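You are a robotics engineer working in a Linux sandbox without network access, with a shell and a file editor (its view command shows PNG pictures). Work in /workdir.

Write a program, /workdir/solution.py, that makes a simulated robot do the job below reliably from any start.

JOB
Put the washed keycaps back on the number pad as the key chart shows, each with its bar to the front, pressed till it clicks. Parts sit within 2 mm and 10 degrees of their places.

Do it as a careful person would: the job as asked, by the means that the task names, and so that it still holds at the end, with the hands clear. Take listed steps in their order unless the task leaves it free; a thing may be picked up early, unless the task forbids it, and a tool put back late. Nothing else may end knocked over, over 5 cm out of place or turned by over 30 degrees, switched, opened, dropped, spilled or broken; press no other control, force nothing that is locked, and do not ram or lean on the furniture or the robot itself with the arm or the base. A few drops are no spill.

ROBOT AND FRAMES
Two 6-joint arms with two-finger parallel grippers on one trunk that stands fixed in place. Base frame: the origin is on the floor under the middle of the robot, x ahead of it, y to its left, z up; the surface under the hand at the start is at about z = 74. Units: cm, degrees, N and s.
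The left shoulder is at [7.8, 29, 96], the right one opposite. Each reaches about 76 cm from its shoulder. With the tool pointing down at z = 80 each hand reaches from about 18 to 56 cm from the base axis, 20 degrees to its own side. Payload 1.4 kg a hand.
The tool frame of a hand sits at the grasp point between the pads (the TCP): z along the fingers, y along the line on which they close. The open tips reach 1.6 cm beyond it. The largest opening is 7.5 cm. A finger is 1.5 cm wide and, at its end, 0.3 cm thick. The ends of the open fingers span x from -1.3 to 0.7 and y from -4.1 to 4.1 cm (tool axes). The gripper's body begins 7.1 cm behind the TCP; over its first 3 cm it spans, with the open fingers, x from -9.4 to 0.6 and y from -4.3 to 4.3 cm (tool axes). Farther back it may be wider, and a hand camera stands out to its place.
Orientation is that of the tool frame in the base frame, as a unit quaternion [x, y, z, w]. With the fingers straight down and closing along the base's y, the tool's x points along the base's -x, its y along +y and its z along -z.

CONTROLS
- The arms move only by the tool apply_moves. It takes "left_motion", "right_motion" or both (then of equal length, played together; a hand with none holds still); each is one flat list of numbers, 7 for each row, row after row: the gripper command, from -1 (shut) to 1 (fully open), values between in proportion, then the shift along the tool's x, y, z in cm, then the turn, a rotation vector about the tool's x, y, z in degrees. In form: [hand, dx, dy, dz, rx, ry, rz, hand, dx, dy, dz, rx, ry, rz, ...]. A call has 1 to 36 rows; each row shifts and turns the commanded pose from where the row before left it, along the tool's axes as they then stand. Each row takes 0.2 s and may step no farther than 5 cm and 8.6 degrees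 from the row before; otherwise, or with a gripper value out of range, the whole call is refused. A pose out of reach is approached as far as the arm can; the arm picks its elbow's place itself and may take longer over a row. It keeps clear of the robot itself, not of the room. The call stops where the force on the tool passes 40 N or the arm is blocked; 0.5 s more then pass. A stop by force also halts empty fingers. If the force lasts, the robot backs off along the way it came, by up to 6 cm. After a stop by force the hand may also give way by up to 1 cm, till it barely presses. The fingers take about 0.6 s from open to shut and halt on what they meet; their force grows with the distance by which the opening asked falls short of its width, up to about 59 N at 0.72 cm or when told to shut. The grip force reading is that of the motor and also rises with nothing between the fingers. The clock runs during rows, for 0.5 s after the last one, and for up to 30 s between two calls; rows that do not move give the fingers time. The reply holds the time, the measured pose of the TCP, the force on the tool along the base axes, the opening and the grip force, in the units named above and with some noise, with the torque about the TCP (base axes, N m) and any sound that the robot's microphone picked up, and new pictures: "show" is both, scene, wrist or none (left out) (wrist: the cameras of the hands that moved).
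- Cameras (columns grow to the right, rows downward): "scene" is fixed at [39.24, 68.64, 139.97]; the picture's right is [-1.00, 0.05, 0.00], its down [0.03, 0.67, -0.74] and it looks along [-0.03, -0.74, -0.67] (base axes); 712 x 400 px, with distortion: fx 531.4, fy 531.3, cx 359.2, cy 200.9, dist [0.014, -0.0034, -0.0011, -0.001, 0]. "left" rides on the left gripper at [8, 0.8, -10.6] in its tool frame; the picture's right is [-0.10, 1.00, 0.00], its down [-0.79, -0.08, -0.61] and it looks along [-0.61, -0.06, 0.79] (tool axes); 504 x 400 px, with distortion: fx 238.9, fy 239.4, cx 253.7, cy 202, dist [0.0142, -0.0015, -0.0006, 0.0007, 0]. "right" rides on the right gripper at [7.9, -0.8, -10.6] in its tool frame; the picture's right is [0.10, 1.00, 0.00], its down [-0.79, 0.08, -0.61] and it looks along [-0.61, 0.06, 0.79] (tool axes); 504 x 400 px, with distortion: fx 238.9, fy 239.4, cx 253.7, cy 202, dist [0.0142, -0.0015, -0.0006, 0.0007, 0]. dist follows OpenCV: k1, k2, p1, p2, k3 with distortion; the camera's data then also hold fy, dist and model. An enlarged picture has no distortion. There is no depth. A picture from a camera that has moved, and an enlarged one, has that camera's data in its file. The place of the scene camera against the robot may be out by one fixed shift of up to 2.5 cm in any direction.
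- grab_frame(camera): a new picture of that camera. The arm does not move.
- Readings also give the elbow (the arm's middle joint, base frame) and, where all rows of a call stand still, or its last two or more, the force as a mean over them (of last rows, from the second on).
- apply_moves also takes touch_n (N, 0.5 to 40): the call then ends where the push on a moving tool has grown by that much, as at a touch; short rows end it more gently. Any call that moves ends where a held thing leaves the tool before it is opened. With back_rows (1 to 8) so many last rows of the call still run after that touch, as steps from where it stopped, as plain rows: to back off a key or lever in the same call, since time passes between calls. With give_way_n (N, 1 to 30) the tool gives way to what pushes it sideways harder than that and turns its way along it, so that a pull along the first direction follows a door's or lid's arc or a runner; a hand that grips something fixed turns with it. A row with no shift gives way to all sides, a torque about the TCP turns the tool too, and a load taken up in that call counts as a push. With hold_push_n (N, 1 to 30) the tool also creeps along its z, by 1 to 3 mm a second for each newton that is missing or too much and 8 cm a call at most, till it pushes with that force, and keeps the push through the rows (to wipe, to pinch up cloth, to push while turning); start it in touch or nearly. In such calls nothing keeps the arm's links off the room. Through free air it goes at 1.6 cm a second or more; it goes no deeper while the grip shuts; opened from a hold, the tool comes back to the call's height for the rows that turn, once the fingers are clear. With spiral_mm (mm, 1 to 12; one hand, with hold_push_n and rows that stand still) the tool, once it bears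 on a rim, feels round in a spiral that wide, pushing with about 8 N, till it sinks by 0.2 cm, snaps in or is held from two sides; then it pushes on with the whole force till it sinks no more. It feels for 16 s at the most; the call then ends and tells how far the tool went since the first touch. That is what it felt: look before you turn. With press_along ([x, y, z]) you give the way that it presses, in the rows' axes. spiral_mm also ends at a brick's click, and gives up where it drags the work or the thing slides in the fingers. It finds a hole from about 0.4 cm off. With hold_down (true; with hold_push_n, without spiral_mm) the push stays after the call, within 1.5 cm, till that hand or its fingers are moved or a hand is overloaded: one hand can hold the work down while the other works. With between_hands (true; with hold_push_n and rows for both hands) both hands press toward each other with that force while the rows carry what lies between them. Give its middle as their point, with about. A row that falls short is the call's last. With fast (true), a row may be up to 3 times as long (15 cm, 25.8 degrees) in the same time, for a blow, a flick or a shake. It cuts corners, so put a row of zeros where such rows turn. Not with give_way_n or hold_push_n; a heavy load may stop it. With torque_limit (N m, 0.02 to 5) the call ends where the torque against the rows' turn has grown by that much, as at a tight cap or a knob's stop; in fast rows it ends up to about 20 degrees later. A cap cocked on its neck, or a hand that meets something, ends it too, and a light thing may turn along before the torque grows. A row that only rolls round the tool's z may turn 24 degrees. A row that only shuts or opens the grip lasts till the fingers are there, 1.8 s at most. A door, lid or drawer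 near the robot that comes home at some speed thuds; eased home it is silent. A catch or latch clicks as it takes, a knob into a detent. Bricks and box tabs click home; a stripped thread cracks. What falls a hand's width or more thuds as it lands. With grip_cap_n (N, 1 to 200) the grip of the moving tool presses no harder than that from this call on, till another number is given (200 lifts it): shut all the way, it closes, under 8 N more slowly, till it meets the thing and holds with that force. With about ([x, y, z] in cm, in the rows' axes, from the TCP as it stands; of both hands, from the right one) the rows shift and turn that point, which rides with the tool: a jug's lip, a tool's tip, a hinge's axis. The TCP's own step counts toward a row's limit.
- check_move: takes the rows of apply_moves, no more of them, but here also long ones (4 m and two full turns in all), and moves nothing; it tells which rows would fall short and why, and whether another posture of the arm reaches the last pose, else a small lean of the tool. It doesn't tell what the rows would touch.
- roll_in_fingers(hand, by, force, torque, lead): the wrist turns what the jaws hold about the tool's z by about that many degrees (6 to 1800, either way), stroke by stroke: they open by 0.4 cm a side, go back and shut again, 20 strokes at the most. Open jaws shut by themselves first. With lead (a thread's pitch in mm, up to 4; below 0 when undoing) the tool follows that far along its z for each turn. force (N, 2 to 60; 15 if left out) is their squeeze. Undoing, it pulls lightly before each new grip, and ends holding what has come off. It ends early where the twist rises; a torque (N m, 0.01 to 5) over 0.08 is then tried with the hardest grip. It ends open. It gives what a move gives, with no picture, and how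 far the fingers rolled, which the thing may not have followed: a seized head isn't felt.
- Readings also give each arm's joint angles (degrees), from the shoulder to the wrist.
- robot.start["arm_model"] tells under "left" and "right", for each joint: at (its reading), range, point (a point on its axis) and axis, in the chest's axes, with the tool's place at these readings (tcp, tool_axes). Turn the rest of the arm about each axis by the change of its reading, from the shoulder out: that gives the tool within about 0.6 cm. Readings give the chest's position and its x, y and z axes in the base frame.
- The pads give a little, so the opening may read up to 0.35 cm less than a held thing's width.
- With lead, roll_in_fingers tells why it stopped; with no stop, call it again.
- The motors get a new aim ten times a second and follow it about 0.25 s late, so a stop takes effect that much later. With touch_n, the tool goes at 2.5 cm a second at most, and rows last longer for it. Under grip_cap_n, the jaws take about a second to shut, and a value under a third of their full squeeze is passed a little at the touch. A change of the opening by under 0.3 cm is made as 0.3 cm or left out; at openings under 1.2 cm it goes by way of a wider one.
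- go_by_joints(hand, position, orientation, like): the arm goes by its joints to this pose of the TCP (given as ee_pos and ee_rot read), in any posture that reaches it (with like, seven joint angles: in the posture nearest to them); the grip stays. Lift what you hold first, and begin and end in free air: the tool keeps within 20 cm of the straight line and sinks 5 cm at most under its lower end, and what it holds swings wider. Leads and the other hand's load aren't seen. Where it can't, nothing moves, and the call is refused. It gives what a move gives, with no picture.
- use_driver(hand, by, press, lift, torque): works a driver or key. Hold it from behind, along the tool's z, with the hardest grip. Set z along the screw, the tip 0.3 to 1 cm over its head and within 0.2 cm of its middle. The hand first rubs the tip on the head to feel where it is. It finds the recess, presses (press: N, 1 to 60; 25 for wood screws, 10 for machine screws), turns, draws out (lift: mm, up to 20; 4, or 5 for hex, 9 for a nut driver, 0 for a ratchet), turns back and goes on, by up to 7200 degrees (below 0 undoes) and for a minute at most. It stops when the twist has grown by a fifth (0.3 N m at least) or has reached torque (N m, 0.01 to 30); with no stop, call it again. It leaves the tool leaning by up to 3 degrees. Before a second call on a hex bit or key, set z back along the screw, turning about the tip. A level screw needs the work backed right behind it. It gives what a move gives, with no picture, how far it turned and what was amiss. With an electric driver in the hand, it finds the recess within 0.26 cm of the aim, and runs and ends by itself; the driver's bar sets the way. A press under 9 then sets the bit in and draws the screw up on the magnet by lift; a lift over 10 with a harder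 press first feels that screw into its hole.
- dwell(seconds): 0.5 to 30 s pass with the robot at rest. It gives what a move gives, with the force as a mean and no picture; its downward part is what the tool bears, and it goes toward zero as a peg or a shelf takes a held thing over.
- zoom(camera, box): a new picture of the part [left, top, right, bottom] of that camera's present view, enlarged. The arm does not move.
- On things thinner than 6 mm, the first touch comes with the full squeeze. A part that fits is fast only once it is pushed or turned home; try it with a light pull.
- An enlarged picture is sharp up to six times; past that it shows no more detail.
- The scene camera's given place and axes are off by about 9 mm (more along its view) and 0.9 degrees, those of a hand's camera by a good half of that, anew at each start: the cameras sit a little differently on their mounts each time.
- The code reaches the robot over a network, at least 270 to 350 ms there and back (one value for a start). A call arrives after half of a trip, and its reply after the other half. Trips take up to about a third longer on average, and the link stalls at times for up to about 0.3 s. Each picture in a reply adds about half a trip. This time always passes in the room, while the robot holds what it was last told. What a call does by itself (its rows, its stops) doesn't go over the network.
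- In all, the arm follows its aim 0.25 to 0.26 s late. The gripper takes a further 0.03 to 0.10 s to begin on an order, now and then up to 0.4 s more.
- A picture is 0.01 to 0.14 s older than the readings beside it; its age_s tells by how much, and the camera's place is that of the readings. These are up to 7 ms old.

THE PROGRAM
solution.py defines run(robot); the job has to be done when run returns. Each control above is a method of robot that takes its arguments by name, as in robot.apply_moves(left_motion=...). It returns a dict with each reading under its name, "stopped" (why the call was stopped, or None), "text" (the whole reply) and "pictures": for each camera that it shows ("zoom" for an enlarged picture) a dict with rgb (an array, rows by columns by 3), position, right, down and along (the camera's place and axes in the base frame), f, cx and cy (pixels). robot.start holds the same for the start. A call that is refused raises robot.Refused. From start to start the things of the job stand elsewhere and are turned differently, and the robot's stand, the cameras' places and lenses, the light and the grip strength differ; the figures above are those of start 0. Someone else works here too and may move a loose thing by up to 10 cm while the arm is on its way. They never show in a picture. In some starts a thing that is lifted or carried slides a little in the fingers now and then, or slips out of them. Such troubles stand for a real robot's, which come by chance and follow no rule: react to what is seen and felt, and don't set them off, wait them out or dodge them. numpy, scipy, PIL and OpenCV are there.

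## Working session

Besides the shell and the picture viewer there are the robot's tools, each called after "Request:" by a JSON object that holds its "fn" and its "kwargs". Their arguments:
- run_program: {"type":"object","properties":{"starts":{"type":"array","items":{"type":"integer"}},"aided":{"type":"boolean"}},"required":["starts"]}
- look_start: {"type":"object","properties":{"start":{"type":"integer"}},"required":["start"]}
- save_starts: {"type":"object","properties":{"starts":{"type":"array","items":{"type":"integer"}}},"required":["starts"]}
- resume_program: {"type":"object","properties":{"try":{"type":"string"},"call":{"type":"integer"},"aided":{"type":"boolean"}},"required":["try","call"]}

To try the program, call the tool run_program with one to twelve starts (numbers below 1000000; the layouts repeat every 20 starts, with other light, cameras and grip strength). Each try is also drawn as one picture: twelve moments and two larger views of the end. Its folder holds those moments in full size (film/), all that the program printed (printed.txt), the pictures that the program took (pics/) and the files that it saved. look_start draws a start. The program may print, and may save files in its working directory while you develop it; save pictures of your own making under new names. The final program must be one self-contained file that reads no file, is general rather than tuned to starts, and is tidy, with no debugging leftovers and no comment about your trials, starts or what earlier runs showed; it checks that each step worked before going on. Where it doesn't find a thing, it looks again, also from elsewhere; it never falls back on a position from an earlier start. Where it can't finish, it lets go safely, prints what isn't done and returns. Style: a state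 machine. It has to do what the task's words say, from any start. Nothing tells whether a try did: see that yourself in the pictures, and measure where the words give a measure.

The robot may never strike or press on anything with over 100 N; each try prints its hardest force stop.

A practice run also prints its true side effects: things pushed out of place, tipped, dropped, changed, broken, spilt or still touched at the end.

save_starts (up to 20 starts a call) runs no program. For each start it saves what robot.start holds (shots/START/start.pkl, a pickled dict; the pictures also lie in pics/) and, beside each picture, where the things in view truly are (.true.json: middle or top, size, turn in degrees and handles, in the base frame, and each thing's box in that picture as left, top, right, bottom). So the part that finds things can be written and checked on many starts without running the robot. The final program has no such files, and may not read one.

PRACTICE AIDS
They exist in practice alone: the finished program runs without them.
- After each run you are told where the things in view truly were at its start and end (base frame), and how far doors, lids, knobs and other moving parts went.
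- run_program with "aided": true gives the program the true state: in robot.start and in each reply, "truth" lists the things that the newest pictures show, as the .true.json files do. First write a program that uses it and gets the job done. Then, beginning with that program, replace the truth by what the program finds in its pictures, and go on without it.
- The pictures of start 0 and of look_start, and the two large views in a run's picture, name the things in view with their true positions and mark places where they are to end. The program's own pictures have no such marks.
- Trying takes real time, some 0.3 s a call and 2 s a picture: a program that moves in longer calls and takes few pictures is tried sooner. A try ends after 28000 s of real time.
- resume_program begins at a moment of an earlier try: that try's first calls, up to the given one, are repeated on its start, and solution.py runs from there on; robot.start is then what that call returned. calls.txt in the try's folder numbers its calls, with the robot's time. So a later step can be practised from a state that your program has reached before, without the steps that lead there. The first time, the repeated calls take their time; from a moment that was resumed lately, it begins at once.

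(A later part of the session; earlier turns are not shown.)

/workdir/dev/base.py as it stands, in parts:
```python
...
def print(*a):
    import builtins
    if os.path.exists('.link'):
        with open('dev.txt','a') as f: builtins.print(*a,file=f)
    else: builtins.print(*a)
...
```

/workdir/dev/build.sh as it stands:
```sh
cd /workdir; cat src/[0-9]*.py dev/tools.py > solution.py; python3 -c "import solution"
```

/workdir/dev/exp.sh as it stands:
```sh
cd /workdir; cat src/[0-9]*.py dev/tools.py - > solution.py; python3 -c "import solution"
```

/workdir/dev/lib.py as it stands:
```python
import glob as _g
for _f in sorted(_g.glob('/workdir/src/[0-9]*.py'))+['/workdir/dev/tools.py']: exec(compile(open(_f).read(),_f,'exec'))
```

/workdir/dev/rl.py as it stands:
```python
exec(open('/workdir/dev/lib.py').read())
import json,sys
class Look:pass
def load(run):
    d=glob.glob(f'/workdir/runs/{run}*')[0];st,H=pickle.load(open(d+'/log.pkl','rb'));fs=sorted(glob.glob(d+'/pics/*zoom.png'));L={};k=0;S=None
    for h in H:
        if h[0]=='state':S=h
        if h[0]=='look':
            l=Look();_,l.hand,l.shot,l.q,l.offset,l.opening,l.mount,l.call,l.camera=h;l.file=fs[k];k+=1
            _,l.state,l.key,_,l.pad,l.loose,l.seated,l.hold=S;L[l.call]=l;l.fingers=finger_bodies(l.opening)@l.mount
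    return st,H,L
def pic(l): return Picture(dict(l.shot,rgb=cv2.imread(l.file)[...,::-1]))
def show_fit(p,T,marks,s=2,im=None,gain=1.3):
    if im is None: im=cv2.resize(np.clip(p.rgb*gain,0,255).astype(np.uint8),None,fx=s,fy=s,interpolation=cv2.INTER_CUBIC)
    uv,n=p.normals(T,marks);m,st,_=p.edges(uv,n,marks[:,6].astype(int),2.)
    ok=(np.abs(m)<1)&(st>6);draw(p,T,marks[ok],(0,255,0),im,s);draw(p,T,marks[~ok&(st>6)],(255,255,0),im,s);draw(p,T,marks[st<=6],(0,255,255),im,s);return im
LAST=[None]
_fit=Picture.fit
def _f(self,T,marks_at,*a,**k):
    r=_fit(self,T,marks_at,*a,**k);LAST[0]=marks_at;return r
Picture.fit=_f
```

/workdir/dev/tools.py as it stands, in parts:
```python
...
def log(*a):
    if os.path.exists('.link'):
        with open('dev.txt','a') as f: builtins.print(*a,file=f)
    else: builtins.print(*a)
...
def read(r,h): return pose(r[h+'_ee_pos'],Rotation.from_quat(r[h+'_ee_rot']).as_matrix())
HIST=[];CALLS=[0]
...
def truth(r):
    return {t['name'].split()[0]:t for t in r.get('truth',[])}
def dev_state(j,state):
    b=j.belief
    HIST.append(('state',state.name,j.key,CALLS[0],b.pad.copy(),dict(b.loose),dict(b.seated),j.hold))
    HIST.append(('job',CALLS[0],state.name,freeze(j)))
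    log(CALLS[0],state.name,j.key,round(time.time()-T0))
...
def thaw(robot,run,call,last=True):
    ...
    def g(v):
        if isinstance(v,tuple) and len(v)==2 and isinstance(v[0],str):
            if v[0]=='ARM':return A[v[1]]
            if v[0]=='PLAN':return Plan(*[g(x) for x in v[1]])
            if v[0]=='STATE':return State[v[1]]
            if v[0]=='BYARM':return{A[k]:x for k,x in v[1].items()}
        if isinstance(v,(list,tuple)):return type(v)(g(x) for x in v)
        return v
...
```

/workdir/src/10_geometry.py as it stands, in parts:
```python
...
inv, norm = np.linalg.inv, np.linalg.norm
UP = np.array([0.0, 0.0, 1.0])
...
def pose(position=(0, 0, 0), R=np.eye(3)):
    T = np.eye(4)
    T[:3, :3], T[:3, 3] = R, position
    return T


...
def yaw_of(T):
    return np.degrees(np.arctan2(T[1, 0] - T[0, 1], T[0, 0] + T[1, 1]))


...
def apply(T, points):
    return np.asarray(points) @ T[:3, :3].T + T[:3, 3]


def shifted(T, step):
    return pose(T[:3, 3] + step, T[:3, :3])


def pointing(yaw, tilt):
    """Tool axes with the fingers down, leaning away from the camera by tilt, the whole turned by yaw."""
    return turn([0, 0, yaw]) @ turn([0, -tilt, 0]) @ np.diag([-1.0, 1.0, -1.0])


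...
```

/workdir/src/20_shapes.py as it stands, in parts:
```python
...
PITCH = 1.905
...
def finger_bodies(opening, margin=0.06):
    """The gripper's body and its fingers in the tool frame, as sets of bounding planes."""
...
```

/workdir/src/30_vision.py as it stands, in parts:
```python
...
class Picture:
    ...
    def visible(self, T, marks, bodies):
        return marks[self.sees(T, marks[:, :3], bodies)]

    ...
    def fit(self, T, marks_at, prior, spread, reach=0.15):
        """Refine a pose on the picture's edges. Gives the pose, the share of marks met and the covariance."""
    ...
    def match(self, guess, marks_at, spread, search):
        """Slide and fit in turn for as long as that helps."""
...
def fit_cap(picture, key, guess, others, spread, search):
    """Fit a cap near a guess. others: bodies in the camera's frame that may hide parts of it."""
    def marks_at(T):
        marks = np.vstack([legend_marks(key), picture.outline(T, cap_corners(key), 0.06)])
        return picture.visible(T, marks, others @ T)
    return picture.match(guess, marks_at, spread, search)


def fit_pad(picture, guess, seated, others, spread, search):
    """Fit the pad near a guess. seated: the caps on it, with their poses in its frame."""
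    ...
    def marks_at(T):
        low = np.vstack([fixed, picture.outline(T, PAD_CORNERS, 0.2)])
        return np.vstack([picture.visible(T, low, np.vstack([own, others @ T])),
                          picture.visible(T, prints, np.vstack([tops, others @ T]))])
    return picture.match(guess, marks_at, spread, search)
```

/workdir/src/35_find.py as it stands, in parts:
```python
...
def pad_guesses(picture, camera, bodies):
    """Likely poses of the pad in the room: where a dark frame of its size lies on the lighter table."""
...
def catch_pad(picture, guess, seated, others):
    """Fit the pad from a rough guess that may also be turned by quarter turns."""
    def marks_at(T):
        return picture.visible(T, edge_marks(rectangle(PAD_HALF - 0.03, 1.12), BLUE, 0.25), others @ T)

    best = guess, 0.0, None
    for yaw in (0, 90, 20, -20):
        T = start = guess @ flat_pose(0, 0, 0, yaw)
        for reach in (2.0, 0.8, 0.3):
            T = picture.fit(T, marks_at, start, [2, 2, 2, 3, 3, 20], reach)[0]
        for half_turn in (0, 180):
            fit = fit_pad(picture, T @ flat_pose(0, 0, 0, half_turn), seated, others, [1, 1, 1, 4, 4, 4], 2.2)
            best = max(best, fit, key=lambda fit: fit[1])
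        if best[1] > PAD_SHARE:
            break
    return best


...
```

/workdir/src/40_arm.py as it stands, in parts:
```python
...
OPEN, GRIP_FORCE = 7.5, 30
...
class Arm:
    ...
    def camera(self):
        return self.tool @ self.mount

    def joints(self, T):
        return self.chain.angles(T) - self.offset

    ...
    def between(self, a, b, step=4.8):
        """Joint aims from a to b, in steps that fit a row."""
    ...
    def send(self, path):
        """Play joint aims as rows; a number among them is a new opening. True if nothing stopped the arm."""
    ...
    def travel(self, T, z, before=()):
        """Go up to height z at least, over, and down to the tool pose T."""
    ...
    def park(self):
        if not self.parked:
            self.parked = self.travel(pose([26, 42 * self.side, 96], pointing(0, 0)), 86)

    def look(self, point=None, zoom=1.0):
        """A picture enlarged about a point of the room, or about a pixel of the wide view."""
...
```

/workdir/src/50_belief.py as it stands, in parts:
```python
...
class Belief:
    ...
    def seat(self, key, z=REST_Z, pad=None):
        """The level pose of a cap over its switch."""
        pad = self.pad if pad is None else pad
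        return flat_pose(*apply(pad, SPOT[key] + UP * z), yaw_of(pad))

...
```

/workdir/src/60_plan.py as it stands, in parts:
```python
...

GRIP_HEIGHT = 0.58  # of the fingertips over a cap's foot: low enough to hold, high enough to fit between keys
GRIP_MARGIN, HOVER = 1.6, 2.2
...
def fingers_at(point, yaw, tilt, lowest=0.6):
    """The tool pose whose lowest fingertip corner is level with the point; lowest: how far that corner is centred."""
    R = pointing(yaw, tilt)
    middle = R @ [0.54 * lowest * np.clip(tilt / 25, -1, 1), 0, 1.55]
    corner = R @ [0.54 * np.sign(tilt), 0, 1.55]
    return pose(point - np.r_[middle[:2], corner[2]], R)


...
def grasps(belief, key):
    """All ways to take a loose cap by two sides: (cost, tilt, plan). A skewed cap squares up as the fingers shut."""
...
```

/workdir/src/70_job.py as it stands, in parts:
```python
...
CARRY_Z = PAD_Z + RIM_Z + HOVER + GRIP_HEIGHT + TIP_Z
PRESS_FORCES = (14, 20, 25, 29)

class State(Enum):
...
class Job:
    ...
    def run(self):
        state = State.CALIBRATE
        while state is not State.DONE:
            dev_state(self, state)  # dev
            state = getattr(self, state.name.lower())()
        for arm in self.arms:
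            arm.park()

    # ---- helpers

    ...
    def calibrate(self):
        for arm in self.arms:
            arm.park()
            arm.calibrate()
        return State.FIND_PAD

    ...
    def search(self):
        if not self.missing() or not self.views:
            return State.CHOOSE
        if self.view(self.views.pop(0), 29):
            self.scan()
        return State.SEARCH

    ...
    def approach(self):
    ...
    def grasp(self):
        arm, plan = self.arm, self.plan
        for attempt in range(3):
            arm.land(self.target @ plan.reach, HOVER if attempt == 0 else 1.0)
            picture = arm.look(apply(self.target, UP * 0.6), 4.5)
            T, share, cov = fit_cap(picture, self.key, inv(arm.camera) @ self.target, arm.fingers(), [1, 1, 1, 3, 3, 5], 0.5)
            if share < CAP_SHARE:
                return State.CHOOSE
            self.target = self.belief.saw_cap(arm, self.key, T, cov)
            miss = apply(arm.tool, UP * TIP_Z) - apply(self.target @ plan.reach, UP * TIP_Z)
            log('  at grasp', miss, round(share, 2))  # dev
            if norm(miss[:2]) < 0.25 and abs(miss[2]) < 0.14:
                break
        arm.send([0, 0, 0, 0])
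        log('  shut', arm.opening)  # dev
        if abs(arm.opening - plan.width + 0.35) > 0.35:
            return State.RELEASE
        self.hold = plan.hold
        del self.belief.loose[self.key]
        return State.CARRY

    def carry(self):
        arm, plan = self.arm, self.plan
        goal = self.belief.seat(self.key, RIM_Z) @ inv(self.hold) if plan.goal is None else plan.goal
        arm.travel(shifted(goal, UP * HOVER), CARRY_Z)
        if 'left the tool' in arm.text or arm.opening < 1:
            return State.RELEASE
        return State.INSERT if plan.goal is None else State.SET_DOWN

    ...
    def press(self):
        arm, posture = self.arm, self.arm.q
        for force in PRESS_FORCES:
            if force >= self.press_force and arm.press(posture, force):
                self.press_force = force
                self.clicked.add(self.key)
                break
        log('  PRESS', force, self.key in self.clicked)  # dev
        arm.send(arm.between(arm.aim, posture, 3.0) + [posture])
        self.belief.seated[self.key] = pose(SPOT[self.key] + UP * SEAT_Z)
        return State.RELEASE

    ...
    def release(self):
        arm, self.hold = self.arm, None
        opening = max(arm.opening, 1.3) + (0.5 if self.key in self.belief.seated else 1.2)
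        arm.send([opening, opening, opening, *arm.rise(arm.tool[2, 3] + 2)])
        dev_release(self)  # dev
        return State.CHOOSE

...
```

View /workdir/v/m.png

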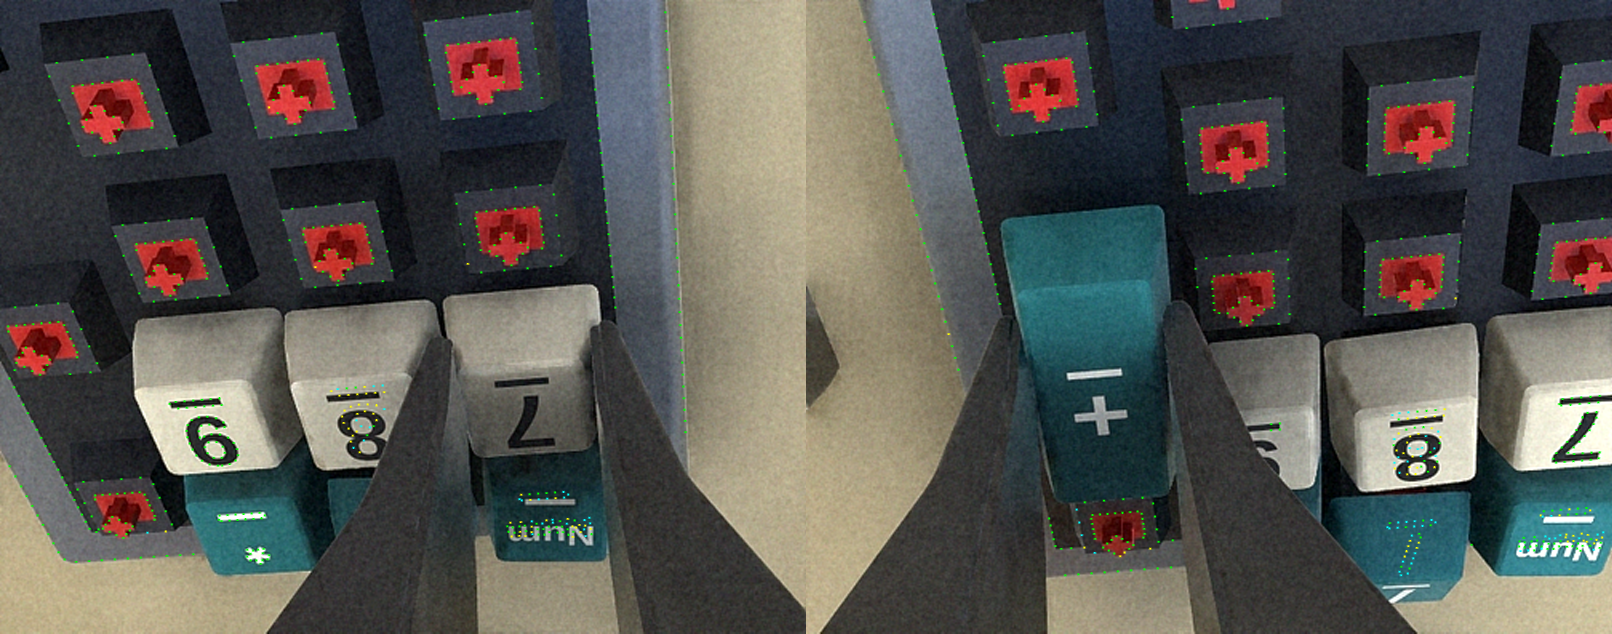

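```bash
cd /workdir; cat > dev/ed.py <<'EOF'
def sub(f,a,b,n=1):
    import glob
    f=glob.glob(f'/workdir/src/{f}*')[0] if f[0].isdigit() else f
    s=open(f).read();assert s.count(a)>=1,(f,a);assert n==0 or s.count(a)==1,('many',f,a);open(f,'w').write(s.replace(a,b))
EOF
python3 - <<'EOF'
exec(open('dev/ed.py').read())
sub('60','GRIP_HEIGHT = 0.58','GRIP_HEIGHT = 0.64')
sub('70','(14, 20, 25, 29)','(17, 22, 26, 32)')
sub('70','''        arm, posture = self.arm, self.arm.q
        for force in PRESS_FORCES:
            if force >= self.press_force and arm.press(posture, force):
                self.press_force = force
''','''        for force in PRESS_FORCES:
            if force >= self.press_force and self.arm.press(force):
                self.press_force = min(force, PRESS_FORCES[-2])
''')
sub('70','''        arm.send(arm.between(arm.aim, posture, 3.0) + [posture])
''','')
sub('70','''        for arm in self.arms:
            arm.park()
            arm.calibrate()''','''        for arm in self.arms:
            arm.settle()
            arm.park()
            arm.calibrate()''')
sub('70','arm.travel(shifted(goal, UP * HOVER), CARRY_Z)','arm.travel(shifted(goal, UP * HOVER), CARRY_Z, step=2.6)')
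sub('70','arm.send([0, 0, 0, 0])','arm.send([0, 0])')
sub('70','arm.send([opening, opening, opening, *arm','arm.send([opening, opening, *arm')
sub('35','''    best = guess, 0.0, None
    for yaw in (0, 90, 20, -20):''','''    best = guess, 0.0, np.eye(6)
    for yaw in (0, 90, 20, -20):''')
sub('30','''    return picture.match(guess, marks_at, spread, search)


''' if False else '''                          picture.visible(T, prints, np.vstack([tops, others @ T]))])
    return picture.match(guess, marks_at, spread, search)
''','''                          picture.visible(T, prints, np.vstack([tops, others @ T]))])

    best, last = picture.match(guess, marks_at, spread, search), 0.3
    while last < best[1] < 0.92:  # the rows of switches look alike, so try the neighbouring ones
        T, last = best[0], best[1] + 0.02
        for step in ((PITCH, 0, 0), (-PITCH, 0, 0), (0, PITCH, 0), (0, -PITCH, 0)):
            best = max(best, picture.match(T @ pose(step), marks_at, spread, 0.2), key=lambda fit: fit[1])
    return best
''')
EOF
bash dev/build.sh; cat > /tmp/a.py <<'EOF'
exec(open('/workdir/dev/rl.py').read())
st,H,L=load('019')
for c,l in L.items():
    if l.hand=='right' and 4<c<28 and l.shot['f']<300:
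        p=pic(l);G=pad_guesses(p,l.camera,finger_bodies(7.5,.25)@l.mount);l2=L[c+1];t=time.time()
        T,sh,cov=catch_pad(pic(l2),inv(l2.camera)@G[0],{},l2.fingers);print(c,sh,(l2.camera@T)[:3,3],yaw_of(l2.camera@T),time.time()-t);break
EOF
python3 /tmp/a.py
```

```text
18 0.9414838035527691 [48.7  14.49 74.1 ] -91.96085796663313 2.0709033012390137
```

Request:
{"fn": "run_program", "kwargs": {"starts": [20,25]}}

```text
start 20: the program ran to its end; ended at 589 s after 329 calls; force stops 0; side effects: none; picture: runs/027_start20/film.png
truly, at the start (base frame, cm): number pad middle [48.5, 5.0, 74.7], turned -90.0 degrees; lock keycap middle [39.6, 0.9, 74.5], turned -57.0 degrees; slash keycap middle [45.7, -8.4, 74.5], turned -91.0 degrees; star keycap middle [40.3, 17.8, 74.5], turned -68.0 degrees; minus keycap middle [36.8, 26.2, 74.5], turned -72.0 degrees; seven keycap middle [51.2, -6.4, 74.5], turned -27.0 degrees; eight keycap middle [58.1, 23.3, 74.5], turned -100.0 degrees; nine keycap middle [30.0, -7.2, 74.5], turned -62.0 degrees; plus keycap middle [34.1, 7.1, 74.5], turned -98.0 degrees; four keycap middle [55.6, 12.7, 74.5], turned -93.0 degrees; five keycap middle [54.7, -12.1, 74.5], turned -80.0 degrees; six keycap middle [38.9, -3.8, 74.5], turned -64.0 degrees; one keycap middle [55.8, -3.2, 74.5], turned -73.0 degrees; two keycap middle [45.5, -24.0, 74.5], turned -11.0 degrees; three keycap middle [53.9, 22.4, 74.5], turned -109.0 degrees; enter keycap middle [50.9, 27.0, 74.5], turned -128.0 degrees
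truly, at the end (base frame, cm): number pad middle [48.4, 5.0, 74.7], turned -84.0 degrees; lock keycap middle [51.9, 8.2, 76.3], turned -84.0 degrees; slash keycap middle [52.1, 6.4, 76.3], turned -84.0 degrees; star keycap middle [52.3, 4.5, 76.3], turned -83.0 degrees; minus keycap middle [52.5, 2.6, 76.3], turned -84.0 degrees; seven keycap middle [50.0, 8.0, 76.3], turned -85.0 degrees; eight keycap middle [50.2, 6.1, 76.3], turned -83.0 degrees; nine keycap middle [50.4, 4.3, 76.3], turned -83.0 degrees; plus keycap middle [49.7, 2.3, 76.3], turned -84.0 degrees; four keycap middle [48.1, 7.8, 76.3], turned -84.0 degrees; five keycap middle [48.3, 5.9, 76.3], turned -84.0 degrees; six keycap middle [48.5, 4.0, 76.3], turned -84.0 degrees; one keycap middle [46.2, 7.6, 76.3], turned -83.0 degrees; two keycap middle [46.4, 5.7, 76.3], turned -83.0 degrees; three keycap middle [46.6, 3.8, 76.3], turned -84.0 degrees; enter keycap middle [45.9, 1.8, 76.3], turned -85.0 degrees

start 25: the program ran to its end; ended at 684 s after 333 calls; force stops 0; side effects: none; picture: runs/027_start25/film.png
truly, at the start (base frame, cm): number pad middle [48.8, 13.6, 74.7], turned 95.0 degrees; lock keycap middle [58.9, 13.4, 74.5], turned 153.0 degrees; slash keycap middle [45.3, -13.5, 74.5], turned -86.0 degrees; star keycap middle [52.4, 26.8, 74.5], turned -118.0 degrees; minus keycap middle [39.4, 38.2, 74.5], turned -71.0 degrees; seven keycap middle [41.5, 1.3, 74.5], turned -141.0 degrees; eight keycap middle [43.4, 38.8, 74.5], turned -55.0 degrees; nine keycap middle [38.0, -4.6, 74.5], turned -86.0 degrees; plus keycap middle [34.6, 22.6, 74.5], turned -120.0 degrees; four keycap middle [58.1, 22.2, 74.5], turned -108.0 degrees; five keycap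 middle [57.2, -1.8, 74.5], turned -68.0 degrees; six keycap middle [48.6, 0.4, 74.5], turned 57.0 degrees; one keycap middle [56.5, 3.7, 74.5], turned -79.0 degrees; two keycap middle [42.2, -3.4, 74.5], turned -86.0 degrees; three keycap middle [50.0, 32.2, 74.5], turned -137.0 degrees; enter keycap middle [43.8, 25.9, 74.5], turned -70.0 degrees
truly, at the end (base frame, cm): number pad middle [48.0, 13.8, 74.7], turned 95.0 degrees; lock keycap middle [44.5, 10.6, 76.3], turned 95.0 degrees; slash keycap middle [44.3, 12.5, 76.3], turned 95.0 degrees; star keycap middle [44.1, 14.4, 76.3], turned 95.0 degrees; minus keycap middle [44.0, 16.3, 76.3], turned 95.0 degrees; seven keycap middle [41.5, 1.3, 74.5], turned -141.0 degrees; eight keycap middle [46.2, 12.7, 76.3], turned 95.0 degrees; nine keycap middle [46.0, 14.6, 76.3], turned 95.0 degrees; plus keycap middle [46.8, 16.6, 76.3], turned 95.0 degrees; four keycap middle [48.3, 11.0, 76.4], turned 93.0 degrees; five keycap middle [48.1, 12.9, 76.3], turned 95.0 degrees; six keycap middle [47.9, 14.8, 76.3], turned 95.0 degrees; one keycap middle [50.1, 11.1, 76.3], turned 95.0 degrees; two keycap middle [50.0, 13.0, 76.3], turned 95.0 degrees; three keycap middle [49.8, 14.9, 76.3], turned 95.0 degrees; enter keycap middle [50.6, 16.9, 76.3], turned 95.0 degrees
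```

```bash
cd /workdir; cat > dev/summ.py <<'EOF'
import sys,glob,re
# one line per pick
for d in sorted(sum((glob.glob(f'/workdir/runs/{a}*') for a in sys.argv[1:]),[])):
    print('==',d.split('/')[-1]);line=''
    for l in open(d+'/dev.txt'):
        l=l.rstrip();nums=lambda s:[float(x) for x in re.findall(r'-?\d+\.?\d*',s)]
        m=re.match(r'(\d+) ([A-Z_]+) (\S+) (\d+)',l)
        if m:
            if m[2]=='APPROACH':print(line);line=f'{m[1]} {m[3]}'
            elif m[2] not in('CHOOSE','GRASP','CARRY','INSERT','PRESS','RELEASE','SEARCH','CHECK'):line+=f' <{m[2]}@{m[1]}>'
        elif l.startswith('  plan'):line+=' '+l.split()[1][0]+l.split()[3]+('R' if 'regrasp' in l else '')
        elif l.startswith('  at grasp'):n=nums(l);line+=f' g({(n[0]**2+n[1]**2)**.5:.2f},{n[2]:.2f})'
        elif l.startswith('  held'):
            n=nums(l)
            if ' h' not in line:line+=f' h{n[2]:.2f}'
            if n[6]<.85:line+=f' heldshare{n[6]}'
        elif l.startswith('  pad '):
            if nums(l)[0]<.88:line+=f' pad{nums(l)[0]}'
        elif l.startswith('  INSERT'):n=nums(l);line+=f' I({n[0]:.2f},{n[1]:.2f},{n[2]:.2f})'
        elif l.startswith('  PRESS'):line+=' P'+l.split()[1]+('' if 'True' in l else '!NOCLICK')
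        elif l.startswith('  AFTER'):n=nums(l);line+=f' A({(n[0]**2+n[1]**2)**.5:.2f},{n[2]:.2f})'
        elif 'TEXT' in l:
            if 'blocked' in l:line+=' blk'
            elif 'snap' not in l:line+=' '+l.strip()[:110]
        elif re.search('MOVED|POOR|Traceback|Error|^END|^  ![A-Za-z]',l):line+=' '+l.strip()[:110]
    print(line)
EOF
python3 dev/summ.py 027
```

```text
== 027_start20
 <CALIBRATE@0> <FIND_PAD@6> PAD MOVED [ 1.04  1.29 -0.39 -0.61  3.18 91.05]
68 minus l20 g(0.20,-0.27) g(0.30,-0.19) g(0.12,-0.15) h0.17 I(-0.02,-0.00,1.59) P17 A(0.02,1.48)
84 star l15 g(0.19,-0.04) h0.03 I(-0.00,0.04,1.58) P17 A(0.04,1.46)
96 slash l20 g(0.14,0.25) g(0.13,0.07) h-0.06 I(0.03,-0.02,1.64) P26 A(0.04,1.47)
112 lock l15 g(0.05,-0.02) h0.04 I(-0.33,0.05,1.82) I(0.33,-0.11,2.56) I(0.01,0.06,1.59) P26 A(0.04,1.47)
128 nine l10 g(0.08,-0.00) h-0.05 I(-0.26,0.12,1.84) I(0.17,-0.13,1.74) I(0.02,0.00,1.61) P26 A(0.04,1.46)
144 eight l15 g(0.16,0.40) g(0.10,-0.02) h0.03 I(0.00,-0.02,1.60) P26 A(0.04,1.47)
158 seven l25 g(0.12,0.09) h-0.10 I(0.03,-0.03,1.63) P26 A(0.01,1.50)
170 plus l10 g(0.17,-0.25) g(0.06,0.02) h0.00 I(0.04,-0.01,1.59) P26 A(0.04,1.47)
184 six l5 g(0.04,0.02) h-0.02 I(0.03,-0.03,1.61) P26 A(0.02,1.48)
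196 five r25 g(0.43,-0.07) g(0.11,0.00) h0.01 I(0.04,0.06,1.59) blk P26 A(0.03,1.49)
212 four l15 g(1.00,0.33) g(0.81,0.16) g(0.67,-0.04) h0.04 I(0.64,-0.25,2.57) I(0.38,-0.09,2.56) I(0.02,0.06,1.61) P26 A(0.02,1.49)
233 three l5 g(0.53,-0.23) g(0.49,-0.16) g(0.42,-0.18) h0.46 I(0.40,-0.15,1.84) I(0.01,-0.02,1.60) P26 A(0.03,1.48)
251 two r20 g(0.21,-0.08) h0.10 I(0.02,0.07,1.60) P26 A(0.15,1.32)
264 one r25 g(0.17,0.04) h0.04 I(0.02,0.05,1.60) P26 A(0.04,1.49)
276 enter l5 g(0.40,-0.14) g(0.30,-0.16) g(0.24,-0.11) h0.15 I(-0.02,0.03,1.62) P26 A(0.00,1.52)
293 dot l5 g(0.37,0.19) g(0.11,-0.03) h0.06 I(-0.03,-0.03,1.64) P26 A(0.00,1.51)
307 zero r15 g(0.32,0.03) g(0.06,-0.04) h0.10 I(-0.30,-0.00,1.84) I(-0.00,0.05,1.64) P26 A(0.07,1.44) <INSPECT@324> END 329 510
== 027_start25
 <CALIBRATE@0> <FIND_PAD@6> PAD MOVED [  1.11  -8.37  -0.09   0.87  -0.06 -95.41]
47 zero r20R g(0.16,-0.12) <SET_DOWN@54>
56 zero l5 g(0.15,0.17) g(0.28,0.08) g(0.32,-0.19) h0.14 I(0.30,0.24,1.83) I(0.02,-0.02,1.57) P17 A(0.03,1.46)
75 dot l0 g(0.29,-0.20) g(0.04,-0.11) h0.06 I(0.02,-0.02,1.60) P22 A(0.01,1.50)
90 enter l5 g(0.18,-0.13) h0.18 I(-0.00,-0.00,1.59) P22 A(0.00,1.48)
102 one l30R g(0.26,0.12) g(0.09,0.05) <SET_DOWN@110>
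112 one l5 g(0.23,-0.06) h0.06 I(-0.04,0.02,1.56) P22 A(0.03,1.45)
124 two l5 g(0.19,-0.07) h0.10 I(0.31,-0.07,1.84) I(-0.03,-0.00,1.60) P22 A(0.04,1.45)
138 three l5 g(0.07,-0.37) g(0.12,-0.27) g(0.08,-0.03) h0.04 I(-0.05,0.00,1.61) P22 A(0.03,1.46)
154 four l15 g(0.51,0.10) g(0.04,-0.17) g(0.13,-0.23) h0.40 I(-0.01,-0.14,2.38) I(-0.01,0.05,1.60) blk P32!NOCLICK A(0.06,1.60)
175 five r30R g(0.53,-0.45) g(0.46,-0.32) g(0.18,-0.07) <SET_DOWN@186>
188 five l5 g(0.11,-0.06) h-0.02 I(0.37,-0.15,1.84) I(-0.03,0.01,1.60) P22 A(0.02,1.47)
203 six l5 g(0.21,-0.14) h0.09 I(0.29,-0.01,1.83) I(0.01,0.03,1.59) P22 A(0.04,1.45)
217 plus l5 g(0.17,-0.12) h0.17 I(-0.03,0.04,1.59) P22 A(0.03,1.47)
229 seven l5 TEXT 230 ['stopped in row 1 (left hand): the held thing left the tool; the commanded pose is now the measured 
232 eight l0 g(0.33,0.10) g(0.22,-0.07) h0.03 I(-0.01,0.04,1.58) P22 A(0.03,1.46)
246 nine l0 g(0.29,-0.05) g(0.15,0.26) g(0.12,-0.24) h0.25 I(0.16,-0.16,2.28) I(-0.02,0.04,1.60) P22 A(0.03,1.47)
264 lock l20 g(0.12,0.15) g(0.17,0.05) h0.15 pad0.84 I(-0.03,0.04,1.58) P22 A(0.03,1.48)
278 slash r30 g(0.49,-0.23) g(0.32,-0.25) g(0.15,-0.13) h0.15 pad0.26 pad0.31 I(0.55,0.41,1.83) I(-0.00,0.01,1.61) P22 A(0.48,1.87)
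297 star l5 g(0.21,-0.04) h0.04 I(-0.02,0.03,1.64) P26 A(0.02,1.48)
311 minus l5 g(0.30,-0.12) g(0.18,-0.22) g(0.25,0.11) h-0.15 I(-0.14,0.19,1.82) I(0.02,-0.01,1.63) P26 A(0.03,1.48) <INSPECT@329> END 333 584
```

View /workdir/runs/027_start20/film.png

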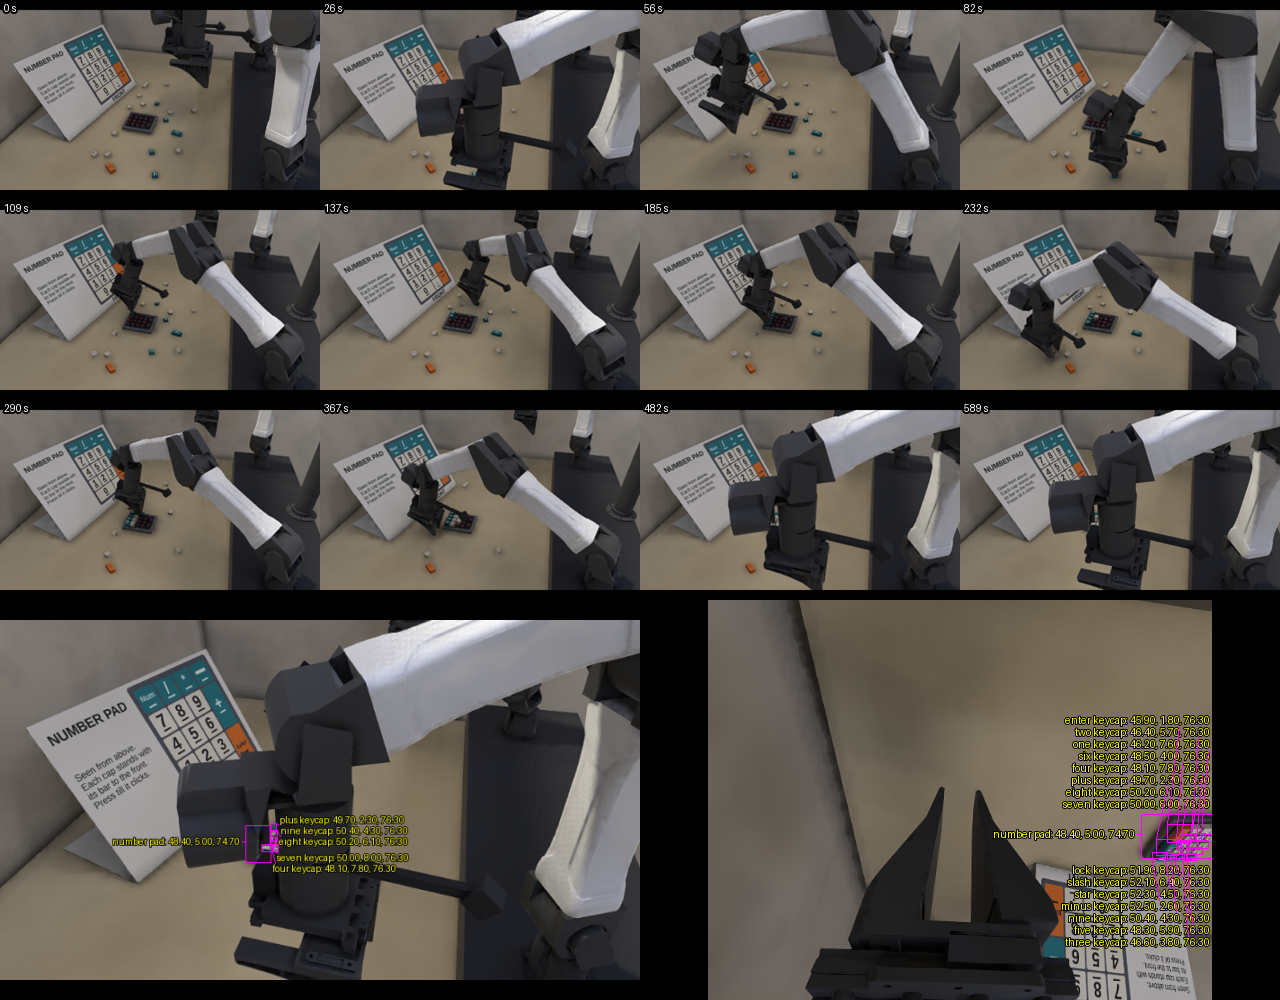

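```bash
cd /workdir; for r in 027_start20 027_start25; do echo == $r; awk '/^[0-9]+ GRASP/{g=1;print $1,$3} /^[0-9]+ CARRY/{g=0} g&&/landed|at grasp|shut/{print}' runs/$r/dev.txt | sed 's/  */ /g' | awk '/landed/{printf "%s",$0;next} {print}' | sed 's/landed//; s/at grasp/G/' | cut -c1-140 | head -75; done
```

```text
== 027_start20
70 minus
  [ 0.11 0.35 0.12 -0.05 -0.13 -0.14] [-1 1 1 -1 -1 -1] [-0.19 0.04 -0.22] G [-0.18 0.08 -0.27] 1.0
  [-0.15 0.24 0.02 0.42 0.06 -0.16] [-1 1 1 -1 -1 -1] [-0.29 -0.03 -0.16] G [-0.3 -0.01 -0.19] 1.0
  [-0.15 0.08 0.11 0.01 0.15 0.04] [-1 1 1 -1 -1 -1] [-0.13 -0.01 -0.08] G [-0.12 0.01 -0.15] 1.0
 shut 1.57
86 star
  [-0.07 -0.04 0.19 0.04 0.26 -0.15] [-1 1 1 -1 -1 -1] [-0.12 0.08 -0.04] G [-0.05 0.18 -0.04] 1.0
 shut 1.52
98 slash
  [ 0.03 -0.17 -0.28 0.13 -0.15 0.27] [-1 1 1 -1 -1 -1] [ 0.09 -0.1 0.29] G [ 0.09 -0.11 0.25] 1.0
  [ 0.12 -0.08 -0.07 -0.15 -0.15 -0.08] [-1 1 1 -1 -1 -1] [ 0.14 -0.05 0.12] G [ 0.08 -0.1 0.07] 1.0
 shut 1.48
114 lock
  [ 0.16 0. -0.11 0.2 -0.03 0.12] [-1 1 1 -1 -1 -1] [0.06 0.11 0.03] G [ 0.01 0.05 -0.02] 1.0
 shut 1.51
130 nine
  [-0. -0.24 0.26 0.11 -0. -0.22] [-1 1 1 -1 -1 -1] [-0.07 0.1 0.08] G [ 0.02 0.08 -0. ] 1.0
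 shut 1.48
146 eight
  [ 0.07 -0.51 0.01 0.19 0.18 0.06] [-1 1 1 -1 -1 -1] [0.11 0.11 0.44] G [0.12 0.1 0.4 ] 1.0
  [ 0.06 -0.16 0.21 -0.08 0.05 0.03] [-1 1 1 -1 -1 -1] [-0.02 0.07 0.05] G [-0.03 0.1 -0.02] 1.0
 shut 1.5
160 seven
  [ 0.06 -0.17 -0.02 0.07 0.02 -0.03] [-1 1 1 -1 -1 -1] [0.08 0.02 0.17] G [ 0.03 -0.12 0.09] 1.0
 shut 1.45
172 plus
  [-0.12 0.32 -0.19 0.14 -0.01 -0.02] [-1 1 1 -1 -1 -1] [-0.08 -0.03 -0.13] G [-0.15 -0.07 -0.25] 1.0
  [ 0.03 0.07 -0.03 0.01 -0.05 0.25] [-1 1 1 -1 -1 -1] [-0. 0.02 -0.03] G [0.01 0.06 0.02] 1.0
 shut 1.5
186 six
  [ 0.07 -0.09 -0.06 0.05 -0.01 -0.13] [-1 1 1 -1 -1 -1] [ 0.06 -0. 0.1 ] G [-0.02 0.03 0.02] 1.0
 shut 1.48
199 five
  [ 0.05 -0.18 0.47 0.07 0.1 0.04] [-1 1 1 -1 -1 -1] [-0.28 -0.03 -0.09] G [-0.4 0.15 -0.07] 1.0
  [ 0.03 -0.1 0.18 0.03 -0.07 -0.04] [-1 1 1 -1 -1 -1] [-0.09 -0.03 -0.01] G [-0.11 0.03 0. ] 1.0
 shut 1.48
215 four
  [-0.9 -0.62 0.38 0.37 -0.72 -0.54] [-1 1 1 -1 -1 -1] [-0.53 -0.98 0.36] G [-0.44 -0.9 0.33] 1.0
  [-0.68 -0.39 0.06 0.23 -0.68 0.01] [-1 1 1 -1 -1 -1] [-0.29 -0.79 0.31] G [-0.33 -0.74 0.16] 1.0
  [-0.7 -0.15 0.15 0.08 -0.34 -0.11] [-1 1 1 -1 -1 -1] [-0.34 -0.69 0.05] G [-0.34 -0.58 -0.04] 1.0
 shut 1.5
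235 three
  [-0.46 0.04 0.25 0.05 -0.57 -0.03] [-1 1 1 -1 -1 -1] [-0.28 -0.53 -0.13] G [-0.26 -0.46 -0.23] 1.0
  [-0.34 0.01 0.23 -0.05 -0.46 -0.15] [-1 1 1 -1 -1 -1] [-0.2 -0.42 -0.1 ] G [-0.2 -0.45 -0.16] 1.0
  [-0.27 0.24 -0.15 0.13 -0.49 0.3 ] [-1 1 1 -1 -1 -1] [-0.12 -0.34 -0.14] G [-0.16 -0.39 -0.18] 1.0
 shut 1.64
254 two
  [-0.01 0.14 -0.14 0.06 -0.04 0.13] [-1 1 1 -1 -1 -1] [ 0.01 -0.02 -0.04] G [-0.03 0.21 -0.08] 1.0
 shut 1.52
266 one
  [ 0.06 -0.12 0.15 0.33 -0.06 -0.14] [-1 1 1 -1 -1 -1] [-0.18 -0.06 -0.01] G [-0.15 -0.09 0.04] 1.0
 shut 1.5
279 enter
  [-0.35 0.13 -0.16 -0.07 -0.24 -0.17] [-1 1 1 -1 -1 -1] [ 0.05 -0.38 -0.04] G [ 0.02 -0.4 -0.14] 1.0
  [-0.28 0.12 0.17 -0.07 -0.2 0.12] [-1 1 1 -1 -1 -1] [-0.14 -0.26 -0.16] G [-0.12 -0.27 -0.16] 1.0
  [-0.28 0.05 0.14 -0.11 -0.11 -0.06] [-1 1 1 -1 -1 -1] [-0.08 -0.26 -0.1 ] G [-0.12 -0.21 -0.11] 1.0
 shut 1.54
295 dot
  [-0.24 -0.4 -0.17 0.13 -0.61 -0.24] [-1 1 1 -1 -1 -1] [ 0.04 -0.4 0.27] G [ 0.15 -0.34 0.19] 1.0
  [-0.08 -0.05 -0.01 0.07 -0.37 0.07] [-1 1 1 -1 -1 -1] [-0.09 -0.13 0.04] G [-0.07 -0.08 -0.03] 1.0
 shut 1.48
310 zero
  [ 0.14 -0.16 -0.02 0.03 -0.02 -0.32] [-1 1 1 -1 -1 -1] [0.06 0.12 0.15] G [0.06 0.31 0.03] 0.85
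  [-0.08 0.03 0.07 -0. -0.01 0.22] [-1 1 1 -1 -1 -1] [-0.05 -0.08 -0.06] G [-0.04 0.04 -0.04] 0.85
 shut 1.52
== 027_start25
50 zero
  [-0.06 0.17 -0.21 0.16 -0.11 -0.13] [-1 1 1 -1 -1 -1] [ 0.03 -0.09 -0.06] G [-0.07 0.14 -0.12] 0.86
 shut 1.54
59 zero
  [-0.07 -0.27 0.04 0.35 -0.08 0.03] [-1 1 1 -1 -1 -1] [-0.12 0.02 0.2 ] G [-0.02 0.15 0.17] 0.84
  [ 0.16 -0.19 0.1 0.47 -0.1 0.12] [-1 1 1 -1 -1 -1] [-0.03 0.22 0.12] G [-0.11 0.26 0.08] 0.85
  [ 0.06 0.01 0.43 -0.09 -0.07 -0.17] [-1 1 1 -1 -1 -1] [-0.12 0.2 -0.17] G [-0.18 0.27 -0.19] 0.84
 shut 1.54
77 dot
  [-0.09 0.15 0.34 0.04 -0.02 -0.2 ] [-1 1 1 -1 -1 -1] [-0.34 -0.04 -0.17] G [-0.28 0.09 -0.2 ] 1.0
  [-0.2 0.16 0.09 -0.43 0.1 0.03] [-1 1 1 -1 -1 -1] [ 0.06 -0.08 -0.13] G [-0.03 -0.03 -0.11] 1.0
 shut 1.54
92 enter
  [-0.08 0.16 -0.04 0.05 0.16 -0.21] [-1 1 1 -1 -1 -1] [-0.06 0. -0.08] G [-0.12 0.13 -0.13] 1.0
 shut 3.49
104 one
  [-0.05 -0.12 -0.09 -0.06 -0.04 -0.3 ] [-1 1 1 -1 -1 -1] [ 0.08 -0.14 0.17] G [-0.01 -0.26 0.12] 1.0
  [-0.17 0.12 -0.39 0.32 0.08 -0.12] [-1 1 1 -1 -1 -1] [-0.03 -0.16 0.07] G [ 0.07 -0.06 0.05] 1.0
 shut 1.63
114 one
  [-0.15 0.03 -0.14 -0.24 0.19 0.06] [-1 1 1 -1 -1 -1] [ 0.06 -0.19 0.02] G [-0.04 -0.23 -0.06] 1.0
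 shut 1.54
126 two
  [ 0.17 0.06 -0.11 -0. -0.01 0.23] [-1 1 1 -1 -1 -1] [ 0.14 0.08 -0. ] G [ 0.17 0.09 -0.07] 1.0
 shut 1.54
140 three
  [-0.09 0.46 0. -0.11 -0.15 0.13] [-1 1 1 -1 -1 -1] [-0.13 -0.12 -0.34] G [-0.07 -0.02 -0.37] 1.0
  [-0.02 0.08 0.48 -0.31 -0.06 -0.09] [-1 1 1 -1 -1 -1] [-0.19 -0.06 -0.24] G [-0.12 -0.03 -0.27] 1.0
  [-0.01 -0.06 0.11 0.1 0.07 -0.03] [-1 1 1 -1 -1 -1] [-0.09 0.01 0. ] G [-0.02 0.08 -0.03] 1.0
 shut 1.5
156 four
  [-0.06 0. -0.31 -0.2 0.02 -0.08] [-1 1 1 -1 -1 -1] [ 0.24 -0.09 0.14] G [0.38 0.34 0.1 ] 1.0
  [-0.1 0.12 0.16 -0.02 0.16 -0.18] [-1 1 1 -1 -1 -1] [-0.11 -0.03 -0.18] G [-0.03 0.03 -0.17] 1.0
  [ 0.04 0.26 -0.23 0.09 -0.04 -0.04] [-1 1 1 -1 -1 -1] [-0.02 0.03 -0.13] G [ 0.06 0.11 -0.23] 1.0
 shut 1.63
178 five
  [-0.54 0.61 -0.11 -0.37 0.07 -0.34] [-1 1 1 -1 -1 -1] [ 0.27 -0.5 -0.48] G [ 0.2 -0.49 -0.45] 1.0
  [-0.45 0.27 0.25 -0.18 0.15 -0.33] [-1 1 1 -1 -1 -1] [ 0.06 -0.47 -0.39] G [ 0.09 -0.45 -0.32] 1.0
  [-0.32 0.26 -0.24 0.12 0.03 -0.28] [-1 1 1 -1 -1 -1] [ 0.16 -0.3 -0.14] G [ 0.12 -0.13 -0.07] 1.0
 shut 1.54
191 five
  [ 0.03 -0.05 0.03 0.16 0.09 -0.23] [-1 1 1 -1 -1 -1] [-0.04 0.07 0.03] G [-0.09 0.06 -0.06] 1.0
 shut 1.54
205 six
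  [ 0.24 0.23 -0.42 -0.11 0.07 0.18] [-1 1 1 -1 -1 -1] [ 0.29 0.07 -0.01] G [ 0.19 0.08 -0.14] 1.0
 shut 1.54
219 plus
  [-0.09 0.15 0.04 0.14 0.02 0.05] [-1 1 1 -1 -1 -1] [-0.16 -0.01 -0.08] G [-0.04 0.17 -0.12] 1.0
 shut 3.46
234 eight
  [ 0.16 -0.43 0.19 0.22 -0.23 0.15] [-1 1 1 -1 -1 -1] [-0.08 -0. 0.22] G [-0.09 0.32 0.1 ] 1.0
  [ 0.16 -0.08 0.15 -0.1 -0.1 0.16] [-1 1 1 -1 -1 -1] [-0.06 0.06 0.01] G [-0.01 0.22 -0.07] 1.0
 shut 1.54
248 nine
  [-0.08 -0.14 0.4 0.09 0.13 -0.38] [-1 1 1 -1 -1 -1] [-0.18 0.14 -0.02] G [-0.29 0.05 -0.05] 1.0
  [-0.09 -0.38 0.12 0.17 -0. -0.01] [-1 1 1 -1 -1 -1] [-0.05 -0.05 0.27] G [-0.15 -0.01 0.26] 1.0
  [ 0.05 0.15 0.09 -0.17 -0.11 0.27] [-1 1 1 -1 -1 -1] [ 0.01 0.03 -0.16] G [-0. 0.12 -0.24] 1.0
 shut 1.6
266 lock
  [ 0.06 -0.54 0.61 -0.08 0.01 0.32] [-1 1 1 -1 -1 -1] [-0.06 0.11 0.2 ] G [-0.11 0.04 0.15] 1.0
  [ 0.11 -0.23 0.31 0.07 -0.12 0.11] [-1 1 1 -1 -1 -1] [-0.09 0.1 0.05] G [-0.17 0. 0.05] 1.0
 shut 1.57
281 slash
  [ 0.55 0.11 0.48 -0.4 0.35 0.38] [-1 1 1 -1 -1 -1] [-0.36 0.38 -0.28] G [-0.4 0.29 -0.23] 1.0
  [ 0.27 0.36 0.04 -0.08 0.19 0.24] [-1 1 1 -1 -1 -1] [-0.2 0.18 -0.29] G [-0.25 0.2 -0.25] 1.0
  [ 0.11 0.13 0.18 -0.12 0.28 -0.2 ] [-1 1 1 -1 -1 -1] [-0.2 0.09 -0.19] G [-0.15 -0.01 -0.13] 1.0
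 shut 1.57
300 star
  [ 0.2 -0.14 0.24 -0.15 -0. 0.35] [-1 1 1 -1 -1 -1] [-0.05 0.17 0.01] G [ 0. 0.21 -0.04] 1.0
 shut 1.54
313 minus
  [-0.13 0.24 -0.14 -0.11 -0.02 0.09] [-1 1 1 -1 -1 -1] [ 0.08 -0.06 -0.09] G [ 0.13 0.27 -0.12] 1.0
  [-0.05 0.43 -0.37 -0.09 0.02 -0.21] [-1 1 1 -1 -1 -1] [ 0.17 0.03 -0.13] G [ 0.18 0.04 -0.22] 1.0
  [ 0.09 -0.4 0.34 0.06 0.08 0.11] [-1 1 1 -1 -1 -1] [-0.16 0.03 0.12] G [-0.1 0.23 0.11] 1.0
 shut 1.44
```

```bash
cd /workdir; bash dev/exp.sh <<'EOF'

def experiment(robot):
    j,s=thaw(robot,'027_start25',203);b=j.belief;a=j.arms[0]
    def take(key):
        j.key=key;j.hold=None;o=[x for x in grasps(b,key) if x[2].arm is a and 0<=x[1]<=10];j.plan=min(o,key=lambda x:x[0])[2]
        dev_state(j,State.APPROACH);assert j.approach() is State.GRASP;assert j.grasp() is State.CARRY
    def looks(p,zs):
        for d,yaw,tilt in ((21,0,5),(21,35,10)):
            R=pointing(yaw,tilt);T=pose(np.r_[p[:2],75]-R@apply(a.mount,d*np.array([0,-.35,.94])),R)
            a.travel(T,CARRY_Z+1,[OPEN]);dev_state(j,State.SEARCH);a.look()
            for z in zs:a.look(np.r_[p[:2],75.5],z)
        r=robot.apply_moves(left_motion=[1,0,0,0,0,0,0],show='wrist');CALLS[0]+=1;t=truth(r).get(j.key);log('  !TRUTH',j.key,t);HIST.append(('truth',j.key,CALLS[0],truth(r)))
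    def drop(key,p,h,tilt,zs):
        take(key);T=fingers_at(np.r_[p[:2],74+h+.64],0,tilt);a.travel(shifted(T,[0,4,0]),CARRY_Z+1)
        g=a.joints(shifted(T,[0,-3,0]));st=a.between(a.aim,g,2.3)
        a.send(st[:1]+[3.]+st[1:]);j.hold=None;looks(p,zs)
    P=lambda k:b.seat(k)[:3,3]
    drop('eight',P('eight'),4.2,5,[2.6])
    drop('star',P('two'),4.2,5,[2.6])
    drop('plus',P('minus'),4.2,20,[2.6])
    drop('nine',(36,10),4.2,45,[5])
    drop('minus',(38,30),4.2,-25,[5])
    drop('six',(33,16),7,45,[5])
EOF
```

```text
(no output)
```

Request:
{"fn": "resume_program", "kwargs": {"try": "runs/027_start25", "call": 203, "aided": true}}

```text
start 25: the program ran to its end; ended at 558 s after 94 calls; force stops 0; side effects: none; picture: runs/028_start25/film.png
truly, at the start (base frame, cm): number pad middle [48.8, 13.6, 74.7], turned 95.0 degrees; lock keycap middle [58.9, 13.4, 74.5], turned 153.0 degrees; slash keycap middle [45.3, -13.5, 74.5], turned -86.0 degrees; star keycap middle [52.4, 26.8, 74.5], turned -118.0 degrees; minus keycap middle [39.4, 38.2, 74.5], turned -71.0 degrees; seven keycap middle [41.5, 1.3, 74.5], turned -141.0 degrees; eight keycap middle [43.4, 38.8, 74.5], turned -55.0 degrees; nine keycap middle [38.0, -4.6, 74.5], turned -86.0 degrees; plus keycap middle [34.6, 22.6, 74.5], turned -120.0 degrees; four keycap middle [58.1, 22.2, 74.5], turned -108.0 degrees; five keycap middle [57.2, -1.8, 74.5], turned -68.0 degrees; six keycap middle [48.6, 0.4, 74.5], turned 57.0 degrees; one keycap middle [56.5, 3.7, 74.5], turned -79.0 degrees; two keycap middle [42.2, -3.4, 74.5], turned -86.0 degrees; three keycap middle [50.0, 32.2, 74.5], turned -137.0 degrees; enter keycap middle [43.8, 25.9, 74.5], turned -70.0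 degrees
truly, at the end (base frame, cm): number pad middle [48.9, 13.3, 74.7], turned 94.0 degrees; lock keycap middle [58.9, 13.4, 74.5], turned 153.0 degrees; slash keycap middle [45.3, -13.5, 74.5], turned -86.0 degrees; star keycap middle [51.0, 15.1, 77.4], turned -87.0 degrees; minus keycap middle [32.3, 33.0, 74.5], turned -93.0 degrees; seven keycap middle [41.5, 1.3, 74.5], turned -141.0 degrees; eight keycap middle [48.9, 15.1, 76.5], turned -61.0 degrees; nine keycap middle [41.5, 12.9, 74.5], turned -68.0 degrees; plus keycap middle [44.0, 19.2, 74.5], turned 78.0 degrees; four keycap middle [49.1, 10.5, 76.4], turned 94.0 degrees; five keycap middle [49.0, 12.4, 76.3], turned 94.0 degrees; six keycap middle [38.5, 17.8, 74.8], turned 153.0 degrees; one keycap middle [51.0, 10.6, 76.3], turned 94.0 degrees; two keycap middle [50.9, 12.5, 76.3], turned 94.0 degrees; three keycap middle [50.7, 14.4, 76.3], turned 95.0 degrees; enter keycap middle [51.5, 16.4, 76.3], turned 94.0 degrees
```

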